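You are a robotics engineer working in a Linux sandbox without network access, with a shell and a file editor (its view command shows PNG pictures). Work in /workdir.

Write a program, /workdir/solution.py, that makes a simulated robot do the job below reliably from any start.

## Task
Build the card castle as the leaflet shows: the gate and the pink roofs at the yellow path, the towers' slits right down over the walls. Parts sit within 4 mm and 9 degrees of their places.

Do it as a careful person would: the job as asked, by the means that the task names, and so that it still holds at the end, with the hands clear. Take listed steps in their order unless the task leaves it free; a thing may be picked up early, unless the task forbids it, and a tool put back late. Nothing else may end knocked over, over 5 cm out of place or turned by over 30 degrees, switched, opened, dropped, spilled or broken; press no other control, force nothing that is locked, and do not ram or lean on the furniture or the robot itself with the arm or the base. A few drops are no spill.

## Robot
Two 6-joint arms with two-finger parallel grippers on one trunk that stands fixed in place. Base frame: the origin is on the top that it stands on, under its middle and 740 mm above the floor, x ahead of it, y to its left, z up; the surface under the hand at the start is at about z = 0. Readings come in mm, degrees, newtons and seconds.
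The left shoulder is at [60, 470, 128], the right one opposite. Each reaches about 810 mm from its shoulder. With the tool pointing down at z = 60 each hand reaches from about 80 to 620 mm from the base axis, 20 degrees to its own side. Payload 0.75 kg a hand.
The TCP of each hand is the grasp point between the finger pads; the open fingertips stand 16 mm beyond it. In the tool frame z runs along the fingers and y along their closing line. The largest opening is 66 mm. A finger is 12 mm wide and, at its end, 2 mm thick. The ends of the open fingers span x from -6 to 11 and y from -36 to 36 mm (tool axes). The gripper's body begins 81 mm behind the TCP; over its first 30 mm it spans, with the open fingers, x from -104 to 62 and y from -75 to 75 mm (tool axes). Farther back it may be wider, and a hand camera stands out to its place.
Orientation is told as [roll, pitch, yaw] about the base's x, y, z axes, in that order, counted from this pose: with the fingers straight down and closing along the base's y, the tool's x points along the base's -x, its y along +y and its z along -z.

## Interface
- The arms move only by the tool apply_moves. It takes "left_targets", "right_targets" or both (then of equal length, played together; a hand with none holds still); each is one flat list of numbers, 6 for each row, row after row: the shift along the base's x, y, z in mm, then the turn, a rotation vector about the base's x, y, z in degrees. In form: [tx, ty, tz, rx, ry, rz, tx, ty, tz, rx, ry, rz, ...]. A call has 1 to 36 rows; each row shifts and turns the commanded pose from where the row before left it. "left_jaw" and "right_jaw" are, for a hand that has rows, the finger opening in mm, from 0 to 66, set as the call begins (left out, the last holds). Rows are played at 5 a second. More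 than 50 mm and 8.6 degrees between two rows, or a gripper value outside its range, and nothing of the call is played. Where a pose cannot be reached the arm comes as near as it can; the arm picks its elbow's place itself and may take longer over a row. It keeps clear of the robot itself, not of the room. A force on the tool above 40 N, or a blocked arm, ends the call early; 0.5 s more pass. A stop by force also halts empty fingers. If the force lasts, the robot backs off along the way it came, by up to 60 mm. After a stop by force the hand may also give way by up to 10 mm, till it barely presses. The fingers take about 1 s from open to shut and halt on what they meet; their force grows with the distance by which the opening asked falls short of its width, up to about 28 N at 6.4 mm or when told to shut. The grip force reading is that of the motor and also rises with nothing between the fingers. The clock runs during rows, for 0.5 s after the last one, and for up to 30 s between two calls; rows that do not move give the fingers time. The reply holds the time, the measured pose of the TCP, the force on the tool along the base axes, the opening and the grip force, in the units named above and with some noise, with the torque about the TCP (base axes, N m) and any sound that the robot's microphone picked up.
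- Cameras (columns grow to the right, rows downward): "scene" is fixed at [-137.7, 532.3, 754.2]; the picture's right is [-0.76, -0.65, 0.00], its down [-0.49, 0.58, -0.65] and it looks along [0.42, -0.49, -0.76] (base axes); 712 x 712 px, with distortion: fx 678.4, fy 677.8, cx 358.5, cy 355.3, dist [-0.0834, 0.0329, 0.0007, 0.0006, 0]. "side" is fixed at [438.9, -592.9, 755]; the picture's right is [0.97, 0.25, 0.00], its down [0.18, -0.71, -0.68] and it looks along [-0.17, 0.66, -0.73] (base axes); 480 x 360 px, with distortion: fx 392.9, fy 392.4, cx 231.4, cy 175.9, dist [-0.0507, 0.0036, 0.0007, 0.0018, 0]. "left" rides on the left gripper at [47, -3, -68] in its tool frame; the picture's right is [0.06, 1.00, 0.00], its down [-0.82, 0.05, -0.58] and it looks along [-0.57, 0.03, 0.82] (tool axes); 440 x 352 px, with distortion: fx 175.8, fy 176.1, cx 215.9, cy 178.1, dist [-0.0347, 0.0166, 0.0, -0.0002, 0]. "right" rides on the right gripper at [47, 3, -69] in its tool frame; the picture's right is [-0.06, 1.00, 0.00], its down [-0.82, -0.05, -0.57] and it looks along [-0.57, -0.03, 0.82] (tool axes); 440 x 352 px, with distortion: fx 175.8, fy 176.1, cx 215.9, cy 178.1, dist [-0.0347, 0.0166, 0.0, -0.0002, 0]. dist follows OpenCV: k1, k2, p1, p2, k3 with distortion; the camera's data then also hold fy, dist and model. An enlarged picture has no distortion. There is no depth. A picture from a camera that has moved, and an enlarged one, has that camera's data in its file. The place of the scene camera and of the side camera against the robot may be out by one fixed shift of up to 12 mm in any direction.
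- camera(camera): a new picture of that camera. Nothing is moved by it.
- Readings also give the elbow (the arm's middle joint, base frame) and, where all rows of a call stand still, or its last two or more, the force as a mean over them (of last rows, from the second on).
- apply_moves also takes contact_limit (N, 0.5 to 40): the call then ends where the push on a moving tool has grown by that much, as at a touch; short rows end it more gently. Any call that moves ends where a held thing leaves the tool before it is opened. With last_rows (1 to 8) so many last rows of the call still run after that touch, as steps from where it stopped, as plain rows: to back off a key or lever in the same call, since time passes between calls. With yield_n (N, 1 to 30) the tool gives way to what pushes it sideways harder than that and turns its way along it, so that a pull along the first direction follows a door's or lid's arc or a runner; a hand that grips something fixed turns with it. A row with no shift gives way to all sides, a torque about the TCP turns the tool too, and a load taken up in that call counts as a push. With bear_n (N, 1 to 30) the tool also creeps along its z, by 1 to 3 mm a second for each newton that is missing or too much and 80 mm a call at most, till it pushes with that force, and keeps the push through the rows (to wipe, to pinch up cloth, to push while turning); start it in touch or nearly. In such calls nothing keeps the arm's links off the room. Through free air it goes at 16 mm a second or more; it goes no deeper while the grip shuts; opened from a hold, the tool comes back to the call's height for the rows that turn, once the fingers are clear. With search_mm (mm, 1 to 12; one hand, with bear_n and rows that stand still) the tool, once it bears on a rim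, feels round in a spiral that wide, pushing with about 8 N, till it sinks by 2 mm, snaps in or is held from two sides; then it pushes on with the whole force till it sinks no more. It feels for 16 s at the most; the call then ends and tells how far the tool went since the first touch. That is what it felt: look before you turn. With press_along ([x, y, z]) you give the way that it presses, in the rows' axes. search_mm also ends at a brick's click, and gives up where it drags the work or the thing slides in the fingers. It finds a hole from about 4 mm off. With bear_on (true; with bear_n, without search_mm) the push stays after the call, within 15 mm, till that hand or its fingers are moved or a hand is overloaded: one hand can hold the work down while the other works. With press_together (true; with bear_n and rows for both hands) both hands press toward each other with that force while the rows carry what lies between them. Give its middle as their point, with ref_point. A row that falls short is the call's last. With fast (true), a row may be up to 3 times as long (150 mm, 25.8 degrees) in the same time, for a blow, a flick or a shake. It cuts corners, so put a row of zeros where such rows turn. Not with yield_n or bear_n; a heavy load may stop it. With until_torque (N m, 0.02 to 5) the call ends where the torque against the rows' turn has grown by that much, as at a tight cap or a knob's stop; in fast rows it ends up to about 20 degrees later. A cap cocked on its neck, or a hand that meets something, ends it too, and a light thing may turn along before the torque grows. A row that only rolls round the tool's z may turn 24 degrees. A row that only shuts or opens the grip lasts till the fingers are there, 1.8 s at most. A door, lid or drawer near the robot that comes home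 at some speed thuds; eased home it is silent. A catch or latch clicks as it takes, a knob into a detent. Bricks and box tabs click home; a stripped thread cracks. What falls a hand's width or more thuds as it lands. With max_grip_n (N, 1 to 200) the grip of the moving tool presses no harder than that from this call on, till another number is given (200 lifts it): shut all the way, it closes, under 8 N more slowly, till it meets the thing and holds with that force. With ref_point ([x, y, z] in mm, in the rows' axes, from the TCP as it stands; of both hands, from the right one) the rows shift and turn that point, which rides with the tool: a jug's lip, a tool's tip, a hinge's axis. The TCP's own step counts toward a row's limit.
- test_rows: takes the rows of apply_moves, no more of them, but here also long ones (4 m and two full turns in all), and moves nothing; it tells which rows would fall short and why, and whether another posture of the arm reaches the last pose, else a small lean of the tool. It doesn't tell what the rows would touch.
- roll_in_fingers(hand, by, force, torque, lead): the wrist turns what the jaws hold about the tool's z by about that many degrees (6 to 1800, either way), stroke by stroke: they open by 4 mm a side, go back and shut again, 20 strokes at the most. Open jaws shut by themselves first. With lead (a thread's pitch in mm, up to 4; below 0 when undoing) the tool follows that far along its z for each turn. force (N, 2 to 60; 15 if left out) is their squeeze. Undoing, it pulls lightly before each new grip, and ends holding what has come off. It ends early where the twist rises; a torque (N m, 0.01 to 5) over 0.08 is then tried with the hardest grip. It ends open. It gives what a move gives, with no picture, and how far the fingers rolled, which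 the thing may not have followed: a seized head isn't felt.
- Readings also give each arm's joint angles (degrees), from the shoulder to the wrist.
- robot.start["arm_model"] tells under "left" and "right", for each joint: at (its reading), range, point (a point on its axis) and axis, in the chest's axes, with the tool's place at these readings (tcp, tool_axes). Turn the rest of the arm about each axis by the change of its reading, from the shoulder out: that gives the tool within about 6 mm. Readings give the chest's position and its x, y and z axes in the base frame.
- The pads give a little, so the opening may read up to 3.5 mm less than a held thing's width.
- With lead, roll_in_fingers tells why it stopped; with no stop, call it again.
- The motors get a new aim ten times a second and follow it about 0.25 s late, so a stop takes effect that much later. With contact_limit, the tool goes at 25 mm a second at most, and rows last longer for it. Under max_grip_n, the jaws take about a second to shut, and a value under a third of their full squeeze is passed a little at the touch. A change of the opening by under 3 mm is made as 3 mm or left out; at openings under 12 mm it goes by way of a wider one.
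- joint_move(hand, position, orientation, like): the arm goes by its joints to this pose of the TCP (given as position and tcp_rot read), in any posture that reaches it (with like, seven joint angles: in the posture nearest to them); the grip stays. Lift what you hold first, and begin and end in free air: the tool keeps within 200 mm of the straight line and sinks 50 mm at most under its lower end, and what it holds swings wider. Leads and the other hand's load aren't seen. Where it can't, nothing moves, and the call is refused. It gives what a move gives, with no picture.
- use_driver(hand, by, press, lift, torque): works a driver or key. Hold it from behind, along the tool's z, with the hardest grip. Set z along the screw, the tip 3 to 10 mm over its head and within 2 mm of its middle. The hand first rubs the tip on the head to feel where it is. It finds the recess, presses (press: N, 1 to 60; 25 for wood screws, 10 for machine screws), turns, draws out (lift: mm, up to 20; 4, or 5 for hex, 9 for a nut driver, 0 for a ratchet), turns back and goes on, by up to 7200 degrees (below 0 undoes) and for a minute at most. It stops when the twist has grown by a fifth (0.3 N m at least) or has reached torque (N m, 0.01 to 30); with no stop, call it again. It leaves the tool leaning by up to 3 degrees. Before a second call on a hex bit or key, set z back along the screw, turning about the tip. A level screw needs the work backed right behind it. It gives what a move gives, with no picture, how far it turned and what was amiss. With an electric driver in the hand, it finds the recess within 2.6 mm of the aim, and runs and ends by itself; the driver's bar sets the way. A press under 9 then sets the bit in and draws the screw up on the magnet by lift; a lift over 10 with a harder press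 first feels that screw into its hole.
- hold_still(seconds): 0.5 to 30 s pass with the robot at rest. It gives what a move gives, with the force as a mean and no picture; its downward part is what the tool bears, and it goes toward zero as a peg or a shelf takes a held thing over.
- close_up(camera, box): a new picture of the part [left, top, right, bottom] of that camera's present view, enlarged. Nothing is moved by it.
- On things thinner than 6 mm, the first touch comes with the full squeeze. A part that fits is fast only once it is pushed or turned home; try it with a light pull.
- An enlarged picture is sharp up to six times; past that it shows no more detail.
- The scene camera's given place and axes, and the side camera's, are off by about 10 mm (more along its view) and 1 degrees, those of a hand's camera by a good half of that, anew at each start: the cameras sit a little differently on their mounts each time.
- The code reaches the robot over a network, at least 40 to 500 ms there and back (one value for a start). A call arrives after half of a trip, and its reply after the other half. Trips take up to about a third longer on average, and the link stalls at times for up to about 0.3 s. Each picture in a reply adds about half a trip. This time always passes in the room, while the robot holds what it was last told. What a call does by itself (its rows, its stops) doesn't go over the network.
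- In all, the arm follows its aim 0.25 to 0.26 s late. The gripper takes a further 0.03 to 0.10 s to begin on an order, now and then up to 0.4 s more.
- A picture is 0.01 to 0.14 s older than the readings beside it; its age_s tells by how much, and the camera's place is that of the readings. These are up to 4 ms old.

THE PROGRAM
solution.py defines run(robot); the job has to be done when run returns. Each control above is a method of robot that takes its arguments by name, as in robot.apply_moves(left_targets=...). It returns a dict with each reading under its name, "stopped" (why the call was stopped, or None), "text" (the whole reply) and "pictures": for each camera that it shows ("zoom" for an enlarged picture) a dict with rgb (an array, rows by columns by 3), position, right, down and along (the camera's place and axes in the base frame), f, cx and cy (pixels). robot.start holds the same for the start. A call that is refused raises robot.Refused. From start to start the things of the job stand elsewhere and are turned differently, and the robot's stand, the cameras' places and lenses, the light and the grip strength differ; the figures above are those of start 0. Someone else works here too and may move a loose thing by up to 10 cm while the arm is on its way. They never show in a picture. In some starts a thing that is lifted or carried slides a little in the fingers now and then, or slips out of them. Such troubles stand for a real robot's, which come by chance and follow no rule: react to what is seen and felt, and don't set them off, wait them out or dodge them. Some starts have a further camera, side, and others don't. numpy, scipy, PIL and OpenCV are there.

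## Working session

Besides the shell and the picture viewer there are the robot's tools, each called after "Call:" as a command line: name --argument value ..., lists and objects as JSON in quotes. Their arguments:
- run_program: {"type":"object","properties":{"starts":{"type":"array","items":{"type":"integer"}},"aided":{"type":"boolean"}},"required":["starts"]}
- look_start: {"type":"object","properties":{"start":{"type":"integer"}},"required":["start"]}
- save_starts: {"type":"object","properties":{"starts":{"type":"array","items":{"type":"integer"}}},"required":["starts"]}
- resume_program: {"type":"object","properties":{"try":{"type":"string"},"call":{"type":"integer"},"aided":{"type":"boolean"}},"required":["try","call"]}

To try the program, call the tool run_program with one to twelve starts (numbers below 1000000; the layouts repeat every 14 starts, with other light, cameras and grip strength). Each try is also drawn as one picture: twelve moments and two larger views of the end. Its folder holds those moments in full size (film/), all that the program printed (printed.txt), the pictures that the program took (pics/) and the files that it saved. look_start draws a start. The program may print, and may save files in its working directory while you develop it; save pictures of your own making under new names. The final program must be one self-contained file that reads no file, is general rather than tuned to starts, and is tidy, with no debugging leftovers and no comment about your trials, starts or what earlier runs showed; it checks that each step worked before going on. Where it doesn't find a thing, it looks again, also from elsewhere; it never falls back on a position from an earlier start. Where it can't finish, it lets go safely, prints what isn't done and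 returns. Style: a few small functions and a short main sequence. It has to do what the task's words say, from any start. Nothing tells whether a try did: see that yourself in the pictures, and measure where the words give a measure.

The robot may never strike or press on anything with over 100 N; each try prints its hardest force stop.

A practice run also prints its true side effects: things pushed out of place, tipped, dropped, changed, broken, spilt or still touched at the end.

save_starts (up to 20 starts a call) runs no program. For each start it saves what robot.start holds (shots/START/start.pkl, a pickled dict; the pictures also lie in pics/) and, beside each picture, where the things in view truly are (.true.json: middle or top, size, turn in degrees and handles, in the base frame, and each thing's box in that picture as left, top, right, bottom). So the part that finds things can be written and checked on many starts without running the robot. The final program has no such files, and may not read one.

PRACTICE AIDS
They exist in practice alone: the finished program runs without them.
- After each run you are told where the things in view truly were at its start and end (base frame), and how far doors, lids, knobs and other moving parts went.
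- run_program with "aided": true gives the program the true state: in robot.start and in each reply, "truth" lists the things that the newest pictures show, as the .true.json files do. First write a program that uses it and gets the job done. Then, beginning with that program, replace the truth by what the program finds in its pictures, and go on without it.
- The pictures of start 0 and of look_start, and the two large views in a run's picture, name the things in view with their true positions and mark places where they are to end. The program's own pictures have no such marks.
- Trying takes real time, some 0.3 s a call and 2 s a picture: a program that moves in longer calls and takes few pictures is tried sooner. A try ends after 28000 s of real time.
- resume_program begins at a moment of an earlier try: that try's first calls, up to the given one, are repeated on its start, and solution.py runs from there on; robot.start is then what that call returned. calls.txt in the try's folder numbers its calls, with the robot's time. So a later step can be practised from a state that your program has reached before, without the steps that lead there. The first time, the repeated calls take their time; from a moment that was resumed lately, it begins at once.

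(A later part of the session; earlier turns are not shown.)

```bash
cd /workdir; wc -l src/*.py; cat dev/mk.sh; cat src/a_geom.py src/b_vision.py
```

```text
   63 src/a_geom.py
  235 src/b_vision.py
  112 src/c_models.py
  174 src/d_arm.py
   97 src/e_calib.py
  324 src/f_plan.py
  250 src/f_see.py
  309 src/g_act.py
  119 src/h_main.py
 1683 total
#!/bin/bash
cd /workdir; cat src/*.py dev/hdr.py "$@" > solution.py; python3 -m py_compile solution.py && wc -l solution.py
import contextlib
import itertools

import cv2
import numpy as np
from scipy.ndimage import gaussian_filter, map_coordinates
from scipy.optimize import least_squares
from scipy.spatial import ConvexHull, cKDTree
from scipy.spatial.transform import Rotation

# ---------------------------------------------------------------- geometry (mm, degrees)

X, Y, Z = np.eye(3)


def unit(v):
    return v / np.maximum(np.linalg.norm(v, axis=-1, keepdims=True), 1e-9)


def frame(turn=(0, 0, 0), at=(0, 0, 0)):
    """A 4 x 4 pose from a rotation (matrix or rotation vector) and a place."""
    T = np.eye(4)
    T[:3, :3] = turn if np.ndim(turn) == 2 else cv2.Rodrigues(np.radians(np.asarray(turn, float)))[0]
    T[:3, 3] = at
    return T


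def inv(T):
    return np.linalg.inv(T)


def apply(T, points):
    return np.asarray(points, float) @ T[:3, :3].T + T[:3, 3]


def shifted(T, by):
    return frame(at=by) @ T


def gap(A, B):
    """The shift and the rotation vector that take pose A to pose B."""
    turn = Rotation.from_matrix(B[:3, :3] @ A[:3, :3].T).as_rotvec(degrees=True)
    return np.r_[B[:3, 3] - A[:3, 3], turn]


def nudged(T, step):
    return frame(frame(step[3:])[:3, :3] @ T[:3, :3], T[:3, 3] + step[:3])


def angle(a, b):
    return np.degrees(np.arccos(np.clip(unit(a) @ unit(b), -1, 1)))


def heading(v):
    return np.degrees(np.arctan2(v[1], v[0]))


def wrap(a):
    return (a + 180) % 360 - 180


def grid(*axes):
    return np.stack(np.meshgrid(*axes, indexing="ij"), -1).reshape(-1, len(axes)).astype(float)


# ---------------------------------------------------------------- pictures and colours

# Each paint is a stretch in the plane of log(red / green), log(blue / green), with a spread.
PAINTS = {
    "green": ((-0.25, -0.17), (-0.42, -0.32), 0.08),
    "wood": ((0.13, -0.20), (0.28, -0.48), 0.08),
    "yellow": ((0.14, -0.55), (0.25, -1.00), 0.08),
    "white": ((0.03, -0.01), (0.08, -0.08), 0.045),
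    "rim": ((0.01, -0.02), (0.10, -0.06), 0.07),
    "table": ((0.00, 0.03), (-0.02, 0.08), 0.03),
    "lilac": ((0.13, 0.04), (0.13, 0.15), 0.05),
    "purple": ((0.15, 0.38), (0.42, 0.90), 0.10),
    "pink": ((0.50, 0.26), (0.95, 0.48), 0.11),
    "blue": ((-0.38, 0.22), (-0.75, 0.38), 0.11),
    "hole": ((0.05, -0.10), (0.30, -0.50), 0.12),
    "black": ((0.00, 0.00), (0.03, 0.00), 0.12),
}
NAMES = list(PAINTS)


def likeness(colour, paint):
    """How much like the paint (0 to 1) colours of [log brightness, two tints] are."""
    start, end, spread = PAINTS[paint]
    way = np.subtract(end, start, dtype=np.float32)
    off = colour[..., 1:] - np.float32(start)
    off = off - np.clip(off @ way / (way @ way), 0, 1)[..., None] * way
    light = colour[..., 0]
    glare = np.clip((light - 5.2) / 0.25, 0, 1)  # it washes tints out
    fitting = (4.45 - light if paint in ("hole", "black") else light - 3.6) / 0.4
    fitting = np.clip(fitting, 0, 1) * (1 - glare * (paint == "table"))
    return np.exp(-(off ** 2).sum(-1) / (2 * (spread + 0.04 * glare * (paint != "lilac")) ** 2)) * fitting


class View:
    """A picture, its lens, and the camera's pose."""

    def __init__(self, picture, pose=None, cast=(0, 0)):
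        rgb = cv2.GaussianBlur(picture["rgb"].astype(np.float32), (0, 0), 0.6) + 8
        log = np.log(rgb)
        self.colour = np.dstack([np.log(rgb.mean(2)), log[..., 0] - log[..., 1] - cast[0],
                                 log[..., 2] - log[..., 1] - cast[1]]).astype(np.float32)
        self.size = np.array(rgb.shape[1::-1])
        self.focal = np.array([picture["f"], picture.get("fy", picture["f"])])
        self.centre = np.array([picture["cx"], picture["cy"]])
        self.dist = np.array(picture.get("dist", np.zeros(5)), float)
        axes = np.array([picture["right"], picture["down"], picture["along"]]).T
        self.pose = frame(Rotation.from_matrix(axes).as_matrix(), picture["position"]) if pose is None else pose
        self.hand = []
        self.picture = picture  # dev

    @property
    def eye(self):
        return self.pose[:3, 3]

    def move(self, change):
        self.pose, self.hand = change @ self.pose, [(solids, change @ pose) for solids, pose in self.hand]

    def project(self, points):
        local = (points - self.eye) @ self.pose[:3, :3]
        flat = np.clip(local[..., :2] / np.maximum(local[..., 2:], 1e-3), -2, 2)
        x, y = flat[..., 0], flat[..., 1]
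        k1, k2, p1, p2, _ = self.dist
        rr = x * x + y * y
        swell = 1 + rr * (k1 + rr * k2)
        bent = np.stack([x * swell + 2 * p1 * x * y + p2 * (rr + 2 * x * x),
                         y * swell + 2 * p2 * x * y + p1 * (rr + 2 * y * y)], -1)
        return bent * self.focal + self.centre

    def rays(self, pixels):
        flat = ((pixels - self.centre) / self.focal).reshape(-1, 1, 2)
        flat = cv2.undistortPoints(flat, np.eye(3), self.dist).reshape(-1, 2)
        return unit(np.c_[flat, np.ones(len(flat))] @ self.pose[:3, :3].T)

    def holds(self, pixels, margin=2):
        return ((pixels > margin) & (pixels < self.size - 1 - margin)).all(-1)

    def sample(self, pixels, image=None):
        image = self.colour if image is None else image
        flat = pixels.astype(np.float32).reshape(-1, 2)
        flat = np.r_[flat, np.zeros((-len(flat) % 1024, 2), np.float32)].reshape(-1, 1024, 2)
        got = cv2.remap(image, flat, None, cv2.INTER_LINEAR, borderMode=cv2.BORDER_REPLICATE)
        return got.reshape(-1, *image.shape[2:])[:pixels.size // 2].reshape(pixels.shape[:-1] + image.shape[2:])


# ---------------------------------------------------------------- models made of convex solids

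class Solid:
    """The convex hull of some corners in one paint, with points strung along its edges."""

    def __init__(self, paint, corners, traced=True, spacing=3.0):
        corners = np.asarray(corners, float)
        hull = ConvexHull(corners)
        self.paint, self.corners = NAMES.index(paint), corners[hull.vertices]
        self.planes = np.unique(hull.equations.round(5), axis=0)
        self.middle = self.corners.mean(0)
        self.radius = np.linalg.norm(self.corners - self.middle, axis=1).max()
        edges = []
        for face, others in enumerate(hull.neighbors if traced else []):
            for k, other in enumerate(others):
                normals = hull.equations[[face, other], :3]
                if face < other and normals[0] @ normals[1] < 0.99999:
                    a, b = corners[np.delete(hull.simplices[face], k)]
                    length = np.linalg.norm(b - a)
                    count = int(np.ceil(length / spacing)) if length > 0.6 else 0
                    edges += [[a + (b - a) * (i + 0.5) / count, (b - a) / length, *normals] for i in range(count)]
        self.edges = np.array(edges).reshape(-1, 4, 3)

    def depth(self, eye, rays):
        """How far each ray from the eye runs before it enters the solid."""
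        slope = rays @ self.planes[:, :3].T
        cross = -(self.planes[:, :3] @ eye + self.planes[:, 3]) / np.where(slope == 0, 1e-12, slope)
        enter = np.where(slope < 0, cross, 0).max(1)
        return np.where(enter < np.where(slope >= 0, cross, np.inf).min(1), enter, np.inf)


def outside(planes, points):
    """About how far points lie outside a convex shape; below zero inside it."""
    return (points @ planes[:, :3].T + planes[:, 3]).max(-1)


def cast_rays(scene, eye, rays):
    """The solid that each ray meets first in a scene of (solids, pose): its number and its paint."""
    nearest, number, paint = np.full(len(rays), np.inf), np.full(len(rays), -1), np.full(len(rays), -1)
    count = 0
    for solids, pose in scene:
        local_eye, local_rays = (eye - pose[:3, 3]) @ pose[:3, :3], rays @ pose[:3, :3]
        middles = np.array([solid.middle for solid in solids]) - local_eye
        spare = (middles ** 2).sum(1) - [solid.radius ** 2 for solid in solids]
        passing = (middles @ local_rays.T) ** 2 > spare[:, None]
        for k in np.flatnonzero(passing.any(1)):
            near = np.flatnonzero(passing[k])
            depth = solids[k].depth(local_eye, local_rays[near])
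            hit = near[depth < nearest[near]]
            nearest[hit], number[hit], paint[hit] = depth[depth < nearest[near]], count + k, solids[k].paint
        count += len(solids)
    return number, paint


def outline(view, solids, pose, others=()):
    """The model's visible outline points: place, outward direction in the picture, paint inside and outside."""
    eye, rows, owners = apply(inv(pose), view.eye), [], []
    for number, solid in enumerate(solids):
        facing = np.einsum("ijk,ik->ij", solid.edges[:, 2:], eye - solid.edges[:, 0])
        rows.append(solid.edges[facing[:, 0] * facing[:, 1] < 0])
        owners += [number] * len(rows[-1])
    rows, owners = np.concatenate(rows), np.array(owners, int)
    points = apply(pose, rows[:, 0])
    pixels = view.project(points)
    along = unit(view.project(apply(pose, rows[:, 0] + 0.1 * rows[:, 1])) - pixels)
    out = along[:, ::-1] * [1, -1]
    bulge = view.project(apply(pose, rows[:, 0] + 0.1 * unit(rows[:, 2] + rows[:, 3]))) - pixels
    out *= np.sign((bulge * out).sum(1))[:, None]
    keep = np.flatnonzero(view.holds(pixels, 4))
    keep = keep[np.unique((pixels[keep] // 2.5) @ [1, 1000], return_index=True)[1]]
    if not len(keep):
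        return rows[keep, 0], out[keep], owners[keep], owners[keep]
    scene = [(solids, pose), *others, *view.hand]
    rays = view.rays(np.r_[pixels[keep] - 1.2 * out[keep], pixels[keep] + 1.5 * out[keep]])
    number, paint = (a.reshape(2, -1) for a in cast_rays(scene, view.eye, rays))
    seen = (number[0] == owners[keep]) & (paint[0] != paint[1]) & (paint[1] != NAMES.index("black"))
    return rows[keep[seen], 0], out[keep[seen]], paint[0, seen], paint[1, seen]


def edge_offsets(view, pixels, out, inside, outside, reach):
    """Across each outline point, the best few colour steps: their offsets in pixels and their merits."""
    steps = np.arange(-reach - 3, reach + 3.1, 0.5)
    lines = pixels[:, None] + steps[None, :, None] * out[:, None]
    side = (out[:, ::-1] * [1, -1])[:, None]
    colour = sum(view.sample(lines + k * side) for k in (-1, 0, 1)) / 3
    own, next_to = np.zeros(colour.shape[:2]), np.full(colour.shape[:2], 1.0)
    for paint in set(inside) | set(outside[outside >= 0]):
        for like, lines_of in ((own, inside == paint), (next_to, outside == paint)):
            like[lines_of] = likeness(colour[lines_of], NAMES[paint])
            if NAMES[paint] == "lilac":  # green light off the base turns it grey
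                like[lines_of] = np.maximum(like[lines_of], 0.55 * likeness(colour[lines_of], "table"))
    linear = np.exp(colour[..., :1] + np.dstack([colour[..., 1], 0 * colour[..., 1], colour[..., 2]])
                    - colour[..., 1:].sum(-1, keepdims=True) / 3)
    rise = np.linalg.norm(linear[:, 7:-5] - linear[:, 5:-7], axis=-1)
    step = np.linalg.norm((colour[:, 9:-3] - colour[:, 3:-9]) * [1, 2.5, 2.5], axis=-1)
    before, after = np.maximum(own[:, :-12], own[:, 2:-10]), np.minimum(own[:, 12:], own[:, 10:-2])
    beyond = np.maximum(next_to[:, 12:], next_to[:, 10:-2])
    merit = np.clip(step / 0.3 - 0.15, 0, 1) * before * (1 - 0.75 * after) * (0.4 + 0.6 * beyond)
    merit *= view.holds(lines[:, 6:-6], 1)
    low, top, high = rise[:, :-2], rise[:, 1:-1], rise[:, 2:]
    merit = merit[:, 1:-1] * ((top >= low) & (top > high))
    place = steps[7:-7] + 0.25 * np.clip((high - low) / np.maximum(2 * top - low - high, 1e-6), -1, 1)
    best = np.argsort(-merit, axis=1)[:, :3]
    return np.take_along_axis(place, best, 1), np.take_along_axis(merit, best, 1)


class Fit:
    """A fitted pose, the share of its outline that was found, their number and how firmly they fix it."""

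    def __init__(self, pose, share=0.0, count=0, firmness=np.zeros((6, 6))):
        self.pose, self.share, self.count, self.firmness = pose, share, count, firmness


def pixel_rates(view, points, out, origin):
    """How far outline points move outward in the picture for each mm and degree that the model moves."""
    moved = view.project(points[:, None] + 0.01 * np.eye(3)) - view.project(points)[:, None]
    shift = np.einsum("ijk,ik->ij", moved, out) / 0.01
    return np.c_[shift, np.radians(np.cross(points - origin, shift))]


def fit_model(views, solids, guess, doubt, others=(), reaches=(8, 4, 3), start=None):
    """Move a model onto its edges in the pictures; doubt is the guess's spread in mm and degrees."""
    prior = np.diag(1 / np.square(doubt, dtype=float)) if np.ndim(doubt) == 1 else doubt
    pose, result = guess if start is None else start, Fit(guess)
    for reach in reaches:
        marks = []
        for view in views:
            points, out, inside, outside = outline(view, solids, pose, others)
            if len(points):
                pixels = view.project(apply(pose, points))
                offsets, merits = edge_offsets(view, pixels, out, inside, outside, reach)
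                marks.append((view, points, out, offsets + (pixels * out).sum(1)[:, None], merits))
        if not marks:
            return Fit(guess)
        merits = np.concatenate([m[4] for m in marks])
        for width in np.geomspace(reach * 0.7, max(0.6, reach * 0.2), 6):
            misses = np.concatenate([found - (view.project(apply(pose, points)) * out).sum(1)[:, None]
                                     for view, points, out, found, _ in marks])
            rates = np.concatenate([pixel_rates(view, apply(pose, points), out, pose[:3, 3])
                                    for view, points, out, _, _ in marks])
            weights = merits / (1 + (misses / width) ** 2) ** 2
            best = np.arange(len(misses)), weights.argmax(1)
            trust = weights[best] * 0.3 / max(1, width) ** 2
            firmness = rates.T @ (rates * trust[:, None])
            pull = rates.T @ (trust * misses[best]) + prior @ gap(pose, guess)
            pose = nudged(pose, np.linalg.solve(firmness + prior, pull))
        good = (np.abs(misses[best]) < 1.2) & (merits[best] > 0.15)
        result = Fit(pose, good.mean(), good.sum(), firmness)
    return result
```

```bash
cd /workdir; cat src/c_models.py src/d_arm.py src/e_calib.py
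```

```text
# ---------------------------------------------------------------- the shapes of the kit and of the fingers

FLOOR, PITCH = 12.0, 65.0  # the base plate's top; how far slots and discs lie from its middle
WALL_SHOULDER, WALL_TOP = 55.0, 64.0
TOWER_RADIUS, TOWER_BORE, TOWER_TOP, SLIT_TOP = 22.0, 20.5, 95.0, 56.3
BOARD, RACK_PITCH = 6.0, 45.0  # the boards' top; how far apart the walls stand in their rack
ROOF_RADIUS, ROOF_PLUG, ROOF_TOP = 26.0, 8.2, 65.0


def rings(*levels, count=32):
    """The corners of circles round z, each given as radius and height."""
    turn = np.linspace(0, 2 * np.pi, count, endpoint=False)
    return np.concatenate([np.c_[r * np.cos(turn), r * np.sin(turn), np.full(count, z)] for r, z in levels])


def slot_model(top):
    """The corners of the two rails between which a wall stands, along x."""
    rail = [(2.3, 0), (7.05, 0), (7.05, top), (3.6, top), (2.3, top - 1.3)]
    return np.array([[(x, side * y, z) for x in (-34, 34) for y, z in rail] for side in (-1, 1)])


def base_model():
    """The base, with its path toward -y."""
    film = [FLOOR, FLOOR + 0.05]
    path = [(side * x, y, z) for side in (-1, 1) for x, y in ((24, -99.6), (18, -70)) for z in film]
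    solids = [Solid("green", grid([-99.6, 99.6], [-99.6, 99.6], [0, FLOOR]), spacing=4),
              Solid("white", grid([-60, 60], [-60, 60], film), spacing=4), Solid("yellow", path, traced=False)]
    disc = rings((19.6, 0), (19.6, 3.7), (17.1, 6.2)) + [PITCH, PITCH, FLOOR]
    rails = slot_model(8.2) + [0, PITCH, FLOOR]
    return solids + [Solid("wood", apply(frame(90 * k * Z), shape)) for k in range(4) for shape in (disc, *rails)]


def wall_model():
    """A wall standing along x."""
    thick, steps = [-1.5, 1.5], [-53, -38.5, -27.5, -16.5, -5.5, 5.5, 16.5, 27.5, 38.5, 53]
    solids = [Solid("lilac", grid([-53, 53], thick, [6.3, WALL_SHOULDER]), spacing=2),
              Solid("lilac", grid([-44.6, 44.6], thick, [0, 6.3]), spacing=2)]
    for k, span in enumerate(zip(steps, steps[1:])):
        top = WALL_TOP if k % 2 else WALL_SHOULDER
        solids.append(Solid("rim", grid(span, [-1.52, 1.52], [top - 0.05, top + 0.02]), spacing=2))
        if k % 2:
            solids.append(Solid("lilac", grid(span, thick, [WALL_SHOULDER, top]), spacing=2))
    return solids


def tower_model():
    """A standing tower with its slits toward +x and +y and its windows opposite."""
    def patch(paint, turn, corners):
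        slope = max(y for y, _ in corners) / 2 / TOWER_RADIUS
        return [Solid(paint, apply(frame(turn * Z), [(TOWER_RADIUS + lift - slope * y, side * y, z) for y, z in corners
                                                     for lift in (0.2, 0.22)]), spacing=2) for side in (-1, 1)]

    solids = [Solid("white", rings((TOWER_RADIUS, 0), (TOWER_RADIUS, TOWER_TOP), count=48), spacing=2)]
    for paint, r, half in (("wood", TOWER_RADIUS, 0.03), ("hole", TOWER_BORE, 0.06)):
        solids += [Solid(paint, rings((r, z - half), (r, z + half), count=48), spacing=2) for z in (0, TOWER_TOP)]
    for turn in (0, 90):
        solids += patch("hole", turn, [(0, 8), (2.1, 8), (2.1, SLIT_TOP), (0, SLIT_TOP)])
        solids += patch("hole", turn, [(0, 0), (4.5, 0), (2.1, 8), (0, 8)])
    for sill in (28.4, 62.6):
        arch = [(6.8 * np.cos(t), sill + 14.7 + 6.25 * np.sin(t)) for t in np.linspace(0, np.pi / 2, 5)]
        solids += patch("purple", 225, [(0, sill), (6.8, sill)] + arch)
    return solids


def roof_model(paint, r=26.0, z1=ROOF_PLUG, z2=16.2, z3=19.7, top=ROOF_TOP, rt=1.2, plug=19.2):
    return [Solid(paint, rings((r, z1), (r, z3), (rt, top), count=48), spacing=2),
            Solid("yellow", rings((r + 0.1, z2), (r + 0.1, z3), count=48), spacing=2),
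            Solid("hole", rings((plug, 0), (plug, z1)), traced=False)]


def finger_model(opening, grown=0.0):
    """Both fingers in the tool frame, as far back as a hand camera sees them."""
    cuts = [(16 + grown, -1.6, 8.5, -0.08, 1.5), (-24, -15.9, 16.3, 3.9, 19.8), (-70, -30, 32, 3, 26)]
    fingers = []
    for side in (-1, 1):
        corners = [[(x, side * (opening / 2 + y), z) for x in (low - grown, high + grown)
                    for y in (inner - grown, outer + grown)] for z, low, high, inner, outer in cuts]
        fingers += [Solid("black", corners[0] + corners[1], spacing=1.2),
                    Solid("black", corners[1] + corners[2], traced=False)]
    return fingers


def skin(solids, spacing=3.0):
    """Points all over the surface of some solids."""
    points = []
    for solid in solids:
        for triangle in solid.corners[ConvexHull(solid.corners).simplices]:
            sides = np.linalg.norm(triangle - np.roll(triangle, 1, 0), axis=1)
            a, b, c = np.roll(triangle, -sides.argmin(), 0)
            counts = (np.array([sides.max(), sides.min()]) / spacing * 1.5).astype(int) + 2
            far, across = grid(np.linspace(0, 1, counts[0]), np.linspace(0, 1, counts[1])).T[..., None]
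            points.append(b + far * (a + across * (c - a) - b))
    points = np.concatenate(points)
    return points[np.unique(np.round(points / spacing) @ [1, 1e3, 1e6], return_index=True)[1]]


def hand_balls(opening):
    """Balls (x, y, z, radius) that cover the hand in the tool frame; those round its body have room to spare."""
    balls = [(x, y, -94, 23) for x in (-6, 14) for y in range(-60, 61, 15)]
    balls += [(35, 0, -86, 14), (53, 0, -82, 21), (-55, 0, -122, 24), (-5, 0, -125, 38), (0, 0, -160, 38),
              (0, 0, -200, 44)] + [(-85, y, z, 28) for y in (-8, 8) for z in (-114, -124)]
    for back in (1, 5, 10, 17, 26, 38, 52, 68, 85):
        radius, half = min(0.75 + 0.19 * back, 12), min(5 + 0.36 * back, 30)
        balls += [(3.5 + x * (half - radius), side * (opening / 2 + min(0.75 + 0.28 * back, 14)), 16 - back, radius)
                  for x in (-1, 0, 1) for side in (-1, 1)]
    return np.array(balls, float)


BASE, RACK = base_model(), [Solid("wood", rail) for rail in slot_model(14)]
LEAFLET = [Solid("white", grid([0, 3], [-210, 210], [0, 265]) @ [X, Y, Z + 0.505 * X], spacing=8)]


# ---------------------------------------------------------------- the arms

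UPPER_ARM, BEND, FOREARM, HAND = 305.9, 11.24, 300.0, 199.8
TOOL_DOWN = np.diag([-1.0, 1, -1])
SAG = np.array([0, -0.4, -0.45, 0, 0, 0])  # how far a joint at rest is aimed beyond its reading


def spin(axis, degrees):
    """Rotation matrices about x (0), y (1) or z (2)."""
    cos, sin = np.cos(np.radians(degrees)), np.sin(np.radians(degrees))
    a, b = (axis + 1) % 3, (axis + 2) % 3
    R = np.zeros(np.shape(degrees) + (3, 3))
    R[..., axis, axis], R[..., a, a], R[..., b, b], R[..., b, a], R[..., a, b] = 1, cos, cos, sin, -sin
    return R


def shoulder(side):
    return np.array([60.0, 470.0 * side, 128.0])


def tool_pose(side, joints):
    """The tool's pose for joint angles (any number of sets)."""
    q = np.moveaxis(np.asarray(joints, float), -1, 0)
    waist = spin(2, q[0])
    forearm = waist @ spin(1, q[1] + q[2])
    T = np.tile(np.eye(4), q.shape[1:] + (1, 1))
    T[..., :3, :3] = forearm @ spin(2, q[3]) @ spin(1, q[4]) @ spin(2, q[5])
    T[..., :3, 3] = (shoulder(side) + UPPER_ARM * (waist @ spin(1, q[1] + BEND))[..., 2]
                     + FOREARM * forearm[..., 2] + HAND * T[..., :3, 2])
    return T


def joint_angles(side, T):
    """The joint angles for tool poses (any number); out of reach, the arm is stretched toward them."""
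    x, y, z = np.moveaxis(T[..., :3, 3] - HAND * T[..., :3, 2] - shoulder(side), -1, 0)
    reach = np.sqrt(x * x + y * y + z * z)
    waist, slope = np.degrees(np.arctan2(y, x)), np.degrees(np.arctan2(np.hypot(x, y), z))
    upper, lower = (np.degrees(np.arccos(np.clip((a * a + reach ** 2 - b * b) / (2 * a * reach), -1, 1)))
                    for a, b in ((UPPER_ARM, FOREARM), (FOREARM, UPPER_ARM)))
    W = np.swapaxes(spin(2, waist) @ spin(1, slope + lower), -1, -2) @ T[..., :3, :3]
    wrist = np.degrees([np.arctan2(W[..., 1, 2], W[..., 0, 2]), np.arccos(np.clip(W[..., 2, 2], -1, 1)),
                        np.arctan2(W[..., 2, 1], -W[..., 2, 0])])
    return np.stack([waist, slope - upper - BEND, upper + lower + BEND, *wrist], -1)


def friction(joints):
    """By how many degrees each joint trails its aim; at the shoulder that grows with the reach."""
    reach = UPPER_ARM * np.sin(np.radians(joints[1] + BEND)) + FOREARM * np.sin(np.radians(joints[1] + joints[2]))
    return np.array([0.17, max(0.3, 0.0016 * reach), 0.3, 0.2, 0.22, 0.2])


def pointing(at, turn, lean):
    """A tool pose with the fingers down, leant about their closing line and turned about z."""
    return frame(spin(2, turn) @ spin(1, lean) @ TOOL_DOWN, at)


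class Trouble(Exception):
    """Something isn't as planned, so the table has to be looked at afresh."""


class Arm:
    """One arm with its hand camera. Poses are true ones: the readings with the joints' offsets added."""

    def __init__(self, robot, name):
        self.robot, self.name, self.side = robot, name, 1 if name == "left" else -1
        self.offsets, self.cast = np.zeros(6), np.zeros(2)
        self.clear = None  # where its pictures show past the fingers
        self.part = self.held = None  # what it holds, and that part's pose in the hand
        self.note(robot.start)
        self.told, self.sag = self.read, SAG
        self.told_mount = self.mount = inv(self.read) @ View(robot.start["pictures"][name]).pose
        with contextlib.suppress(robot.Refused):  # aim the motors at the pose that is read
            self.note(robot.joint_move(hand=name, position=robot.start[name + "_position"],
                                       orientation=robot.start[name + "_tcp_rot"],
                                       like=robot.start[name + "_joint angles"]))

    def note(self, reply):
        turn = Rotation.from_euler("xyz", reply[self.name + "_tcp_rot"], degrees=True).as_matrix()
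        self.read = frame(turn @ TOOL_DOWN, reply[self.name + "_position"])
        self.opening = reply[self.name + "_gripper_width"]
        self.load = reply[self.name + "_force"][2]  # how hard the hand is held up
        self.grip = reply[self.name + "_grip_force"]  # dev

    @property
    def joints(self):
        return joint_angles(self.side, self.read) + self.offsets

    @property
    def pose(self):
        return tool_pose(self.side, self.joints)

    def stance(self, x, y, z, turn, lean):
        """A tool pose as given for the left arm, mirrored for the right one."""
        return pointing([x, y * self.side, z], turn * self.side, lean)

    def leeway(self, poses):
        """By how many degrees the joints stay within their ranges at these poses."""
        q = joint_angles(self.side, poses) - self.offsets
        q[..., 0] *= self.side
        return np.minimum(q - [-76, -90, 28, -150, 15, -173], [64, 68, 160, 150, 124, 173] - q).min(-1)

    def play(self, aims, jaw=None, **options):
        """Play rows that take the motors' aim through these joint angles."""
        rows = []
        for aim in aims:
            start = joint_angles(self.side, self.told)
            way = tool_pose(self.side, np.linspace(start, aim, 9))
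            size = max(row_size(a, b) for a, b in zip(way, way[1:]))
            for T in tool_pose(self.side, np.linspace(start, aim, int(8 * size) + 2)[1:]):
                rows.append(gap(self.told, T))
                self.told = T
        if jaw is not None:
            options[self.name + "_jaw"] = float(jaw)
        for first in range(0, len(rows), 36):
            options[self.name + "_targets"] = np.ravel(rows[first:first + 36]).tolist()
            reply = self.robot.apply_moves(**options)
            self.note(reply)
            if reply["stopped"] or "out of reach" in reply["text"]:
                self.told, self.sag = self.read, SAG
                raise Trouble(reply["stopped"] or "out of reach")
        slack = joint_angles(self.side, self.told) - joint_angles(self.side, self.read)
        self.sag = np.clip(self.sag, slack - friction(self.joints), slack + friction(self.joints))

    def follow(self, path, **options):
        """Move through joint angles, leading each joint by its friction in the way that it goes."""
        path = np.asarray(path)
        steps = np.diff(np.r_[[self.joints], path], axis=0)
        slack = joint_angles(self.side, self.told) + self.offsets - self.joints
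        aims = []
        for joints, step in zip(path, steps):
            eager = np.clip(np.abs(step) / (0.25 * friction(joints)), 0, 1)
            slack = slack + eager * (self.sag + np.sign(step) * friction(joints) - slack)
            aims.append(joints - self.offsets + slack)
        self.play(aims, **options)

    def glide(self, goal, pace=12.0, **options):
        """Move the tool in a straight line, by pace mm a row."""
        start = self.pose
        step = gap(start, goal)
        count = int(max(np.linalg.norm(step[:3]), 4 * np.linalg.norm(step[3:])) / pace) + 1
        poses = np.array([nudged(start, step * (k + 1) / count) for k in range(count)])
        self.follow(joint_angles(self.side, poses), **options)

    def swing(self, goal, **options):
        """Move to a pose by the joints' shortest way."""
        self.follow([joint_angles(self.side, goal)] * 2, **options)

    def set_jaw(self, opening, rows=5, **options):
        self.play([joint_angles(self.side, self.told)] * rows, jaw=opening, **options)

    def look(self, at=None, span=None):
        """A picture of the hand camera; with a point and a span in mm, an enlarged one of that spot."""
        if at is None:
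            picture = self.robot.camera(camera=self.name)["pictures"][self.name]
        else:
            whole = View(self.robot.start["pictures"][self.name], self.pose @ self.mount)
            half = whole.size / whole.size[1] * whole.focal * span / 2 / np.linalg.norm(at - whole.eye)
            half = np.clip(half, whole.size / 12, whole.size / 2 - 1)
            middle = np.clip(whole.project(at), half, whole.size - 1 - half)
            box = np.r_[middle - half, middle + half].round().astype(int).tolist()
            picture = self.robot.close_up(camera=self.name, box=box)["pictures"]["zoom"]
        view = View(picture, cast=self.cast)
        self.read = view.pose @ inv(self.told_mount)
        view.arm, view.joints, view.close = self, joint_angles(self.side, self.read), at is not None
        view.pose, view.hand = self.pose @ self.mount, [(finger_model(self.opening, 0.8), self.pose)]
        return view


def row_size(A, B):
    """The step between two poses as a share of what one row may do."""
    step = gap(A, B)
    return max(np.linalg.norm(step[:3]) / 42, np.linalg.norm(step[3:]) / 7.5)


# ---------------------------------------------------------------- finding out where cameras and hands truly are

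def calibrate_camera(arm):
    """Find the hand camera's place on the gripper from the outline of the fingertips; whether they were seen."""
    view, fingers = arm.look(apply(arm.pose, [0, 0, 12]), 110), finger_model(arm.opening)
    view.pose, view.hand = arm.told_mount, []
    view.colour[..., 1:] = 0
    light = view.colour[..., 0].copy()
    points, out = outline(view, fingers, np.eye(4))[:2]
    shifts = grid(np.arange(-18, 19, 1.5), np.arange(-15, 16, 1.5), np.arange(-27, 28, 1.5))
    pixels = view.project(points + shifts[:, None])
    contrast = np.clip(view.sample(pixels + 5 * out, light) - view.sample(pixels - 5 * out, light), -0.6, 0.6)
    fit = max((fit_model([view], fingers, np.eye(4), [5, 5, 5, 0.5, 0.5, 0.5], reaches=(10, 6, 4, 3),
                         start=frame(at=shift)) for shift in shifts[np.argsort(-contrast.sum(1))[:6]]),
              key=lambda fit: fit.count)
    log("fingers", arm.name, gap(np.eye(4), fit.pose), fit.share, fit.count)
    if fit.share > 0.8:
        arm.mount = inv(fit.pose) @ arm.told_mount
    return fit.share > 0.8


def calibrate_colours(arm, views):
    """Take the colour cast out of the arm's pictures, going by the table's grey, and see what its fingers hide."""
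    colours = np.concatenate([view.colour[:150:4, ::4].reshape(-1, 3) for view in views])
    tints = colours[colours[:, 0] > 4.3, 1:]
    usual = np.median(tints, axis=0)
    for radius in (0.15, 0.1, 0.06, 0.04, 0.04, 0.04):
        usual = tints[np.linalg.norm(tints - usual, axis=1) < radius].mean(0)
    arm.cast = np.clip(usual - np.mean(PAINTS["table"][:2], axis=0), -0.16, 0.16)
    for view in views:
        view.colour[..., 1:] -= arm.cast
    bright = np.percentile([view.colour[1:-1, 1:-1, 0] for view in views], 85, axis=0) > 4.55
    arm.clear = cv2.erode(np.pad(bright.astype(np.float32), 1), np.ones((7, 7)))


def find_base(view):
    """The base as one picture shows it, turned by some multiple of 90 degrees; None if it isn't seen."""
    cells = grid(np.arange(-40, 481, 4), np.arange(-320, 321, 4), [FLOOR])
    pixels = view.project(cells)
    green = view.sample(pixels, likeness(view.colour, "green")) * view.holds(pixels)
    green, best = green.reshape(131, 161).astype(np.float32), (0.0, None)
    square = grid(np.arange(-140, 141, 4), np.arange(-140, 141, 4), [0])
    for turn in range(0, 90, 3):
        ring = np.abs(square @ spin(2, turn)).max(1).reshape(71, 71)
        pattern = np.select([ring < 50, ring < 86, ring < 99, ring < 112], [-0.5, 0.3, 1, -0.8]).astype(np.float32)
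        _, score, _, (column, row) = cv2.minMaxLoc(cv2.filter2D(green, -1, pattern, borderType=cv2.BORDER_CONSTANT))
        if score > best[0]:
            best = score, frame(turn * Z, cells[row * 161 + column] * [1, 1, 0])
    if best[0] < 200:
        return None
    fit = fit_model([view], BASE, best[1], [30, 30, 30, 8, 8, 8], reaches=(14, 10, 6, 4, 3))
    return fit if fit.share > 0.5 and fit.count > 120 else None


def calibrate_arms(arms, views):
    """Find the joints' offsets with which all pictures agree on one base, and return the base's pose."""
    seen = [(view, fit) for view in views for fit in [find_base(view)] if fit]
    if len(seen) < 6:
        raise Trouble("the base isn't seen")
    first = min((fit.pose for _, fit in seen), key=lambda T: sum(np.abs(T - f.pose).sum() for _, f in seen))
    first = frame(heading(first[:, 0]) * Z, first[:3, 3] * [1, 1, 0])
    marks = []
    for view, fit in seen:
        quarters = np.round(wrap(heading(first[:, 0]) - heading(fit.pose[:, 0])) / 90)
        spread = 4 * np.linalg.inv(fit.firmness + 1e-4 * np.eye(6)) + np.diag([0.3, 0.3, 0.3, 0.1, 0.1, 0.1]) ** 2
        marks.append((view, fit.pose @ frame(90 * quarters * Z), np.linalg.cholesky(np.linalg.inv(spread)).T))
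    mounts = [arm.mount for arm in arms]
    doubt = np.r_[[3] * 6 + [0.5] * 3 + [0.4] * 3, [3] * 6 + [0.5] * 3 + [0.4] * 3, 99, 99, 0.5, 99]

    def misfit(values):
        base = nudged(first, np.r_[values[24:27], 0, 0, values[27]])
        for arm, mount, own in zip(arms, mounts, values[:24].reshape(2, 12)):
            arm.offsets, arm.mount = own[:6], frame(own[9:], own[6:9]) @ mount
        misses = [weight @ gap(found, view.pose @ inv(camera_pose(view)) @ base) for view, found, weight in marks]
        return np.r_[np.concatenate(misses), values / doubt], base

    values = least_squares(lambda values: misfit(values)[0], np.zeros(28), loss="soft_l1", max_nfev=25).x
    values = least_squares(lambda values: misfit(values)[0], values, loss="cauchy", f_scale=2, max_nfev=8).x
    misses, base = misfit(values)
    log("calibration", len(views), len(seen), values.round(1), np.abs(misses[:-28]).reshape(-1, 6).max(1).round(1))
    for view in views:
        view.pose = camera_pose(view)
        view.hand = [(view.hand[0][0], view.pose @ inv(view.arm.mount))]
    return path_first(base, views)


def camera_pose(view):
    return tool_pose(view.arm.side, view.joints + view.arm.offsets) @ view.arm.mount


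def path_first(base, views):
    """The base's pose with -y toward its yellow path."""
    path = grid([-12, 0, 12], [-92, -85, -78], [FLOOR])
    turned = [base @ frame(90 * k * Z) for k in range(4)]
    return max(turned, key=lambda T: sum(likeness(v.sample(v.project(apply(T, path))), "yellow").sum() for v in views))
```

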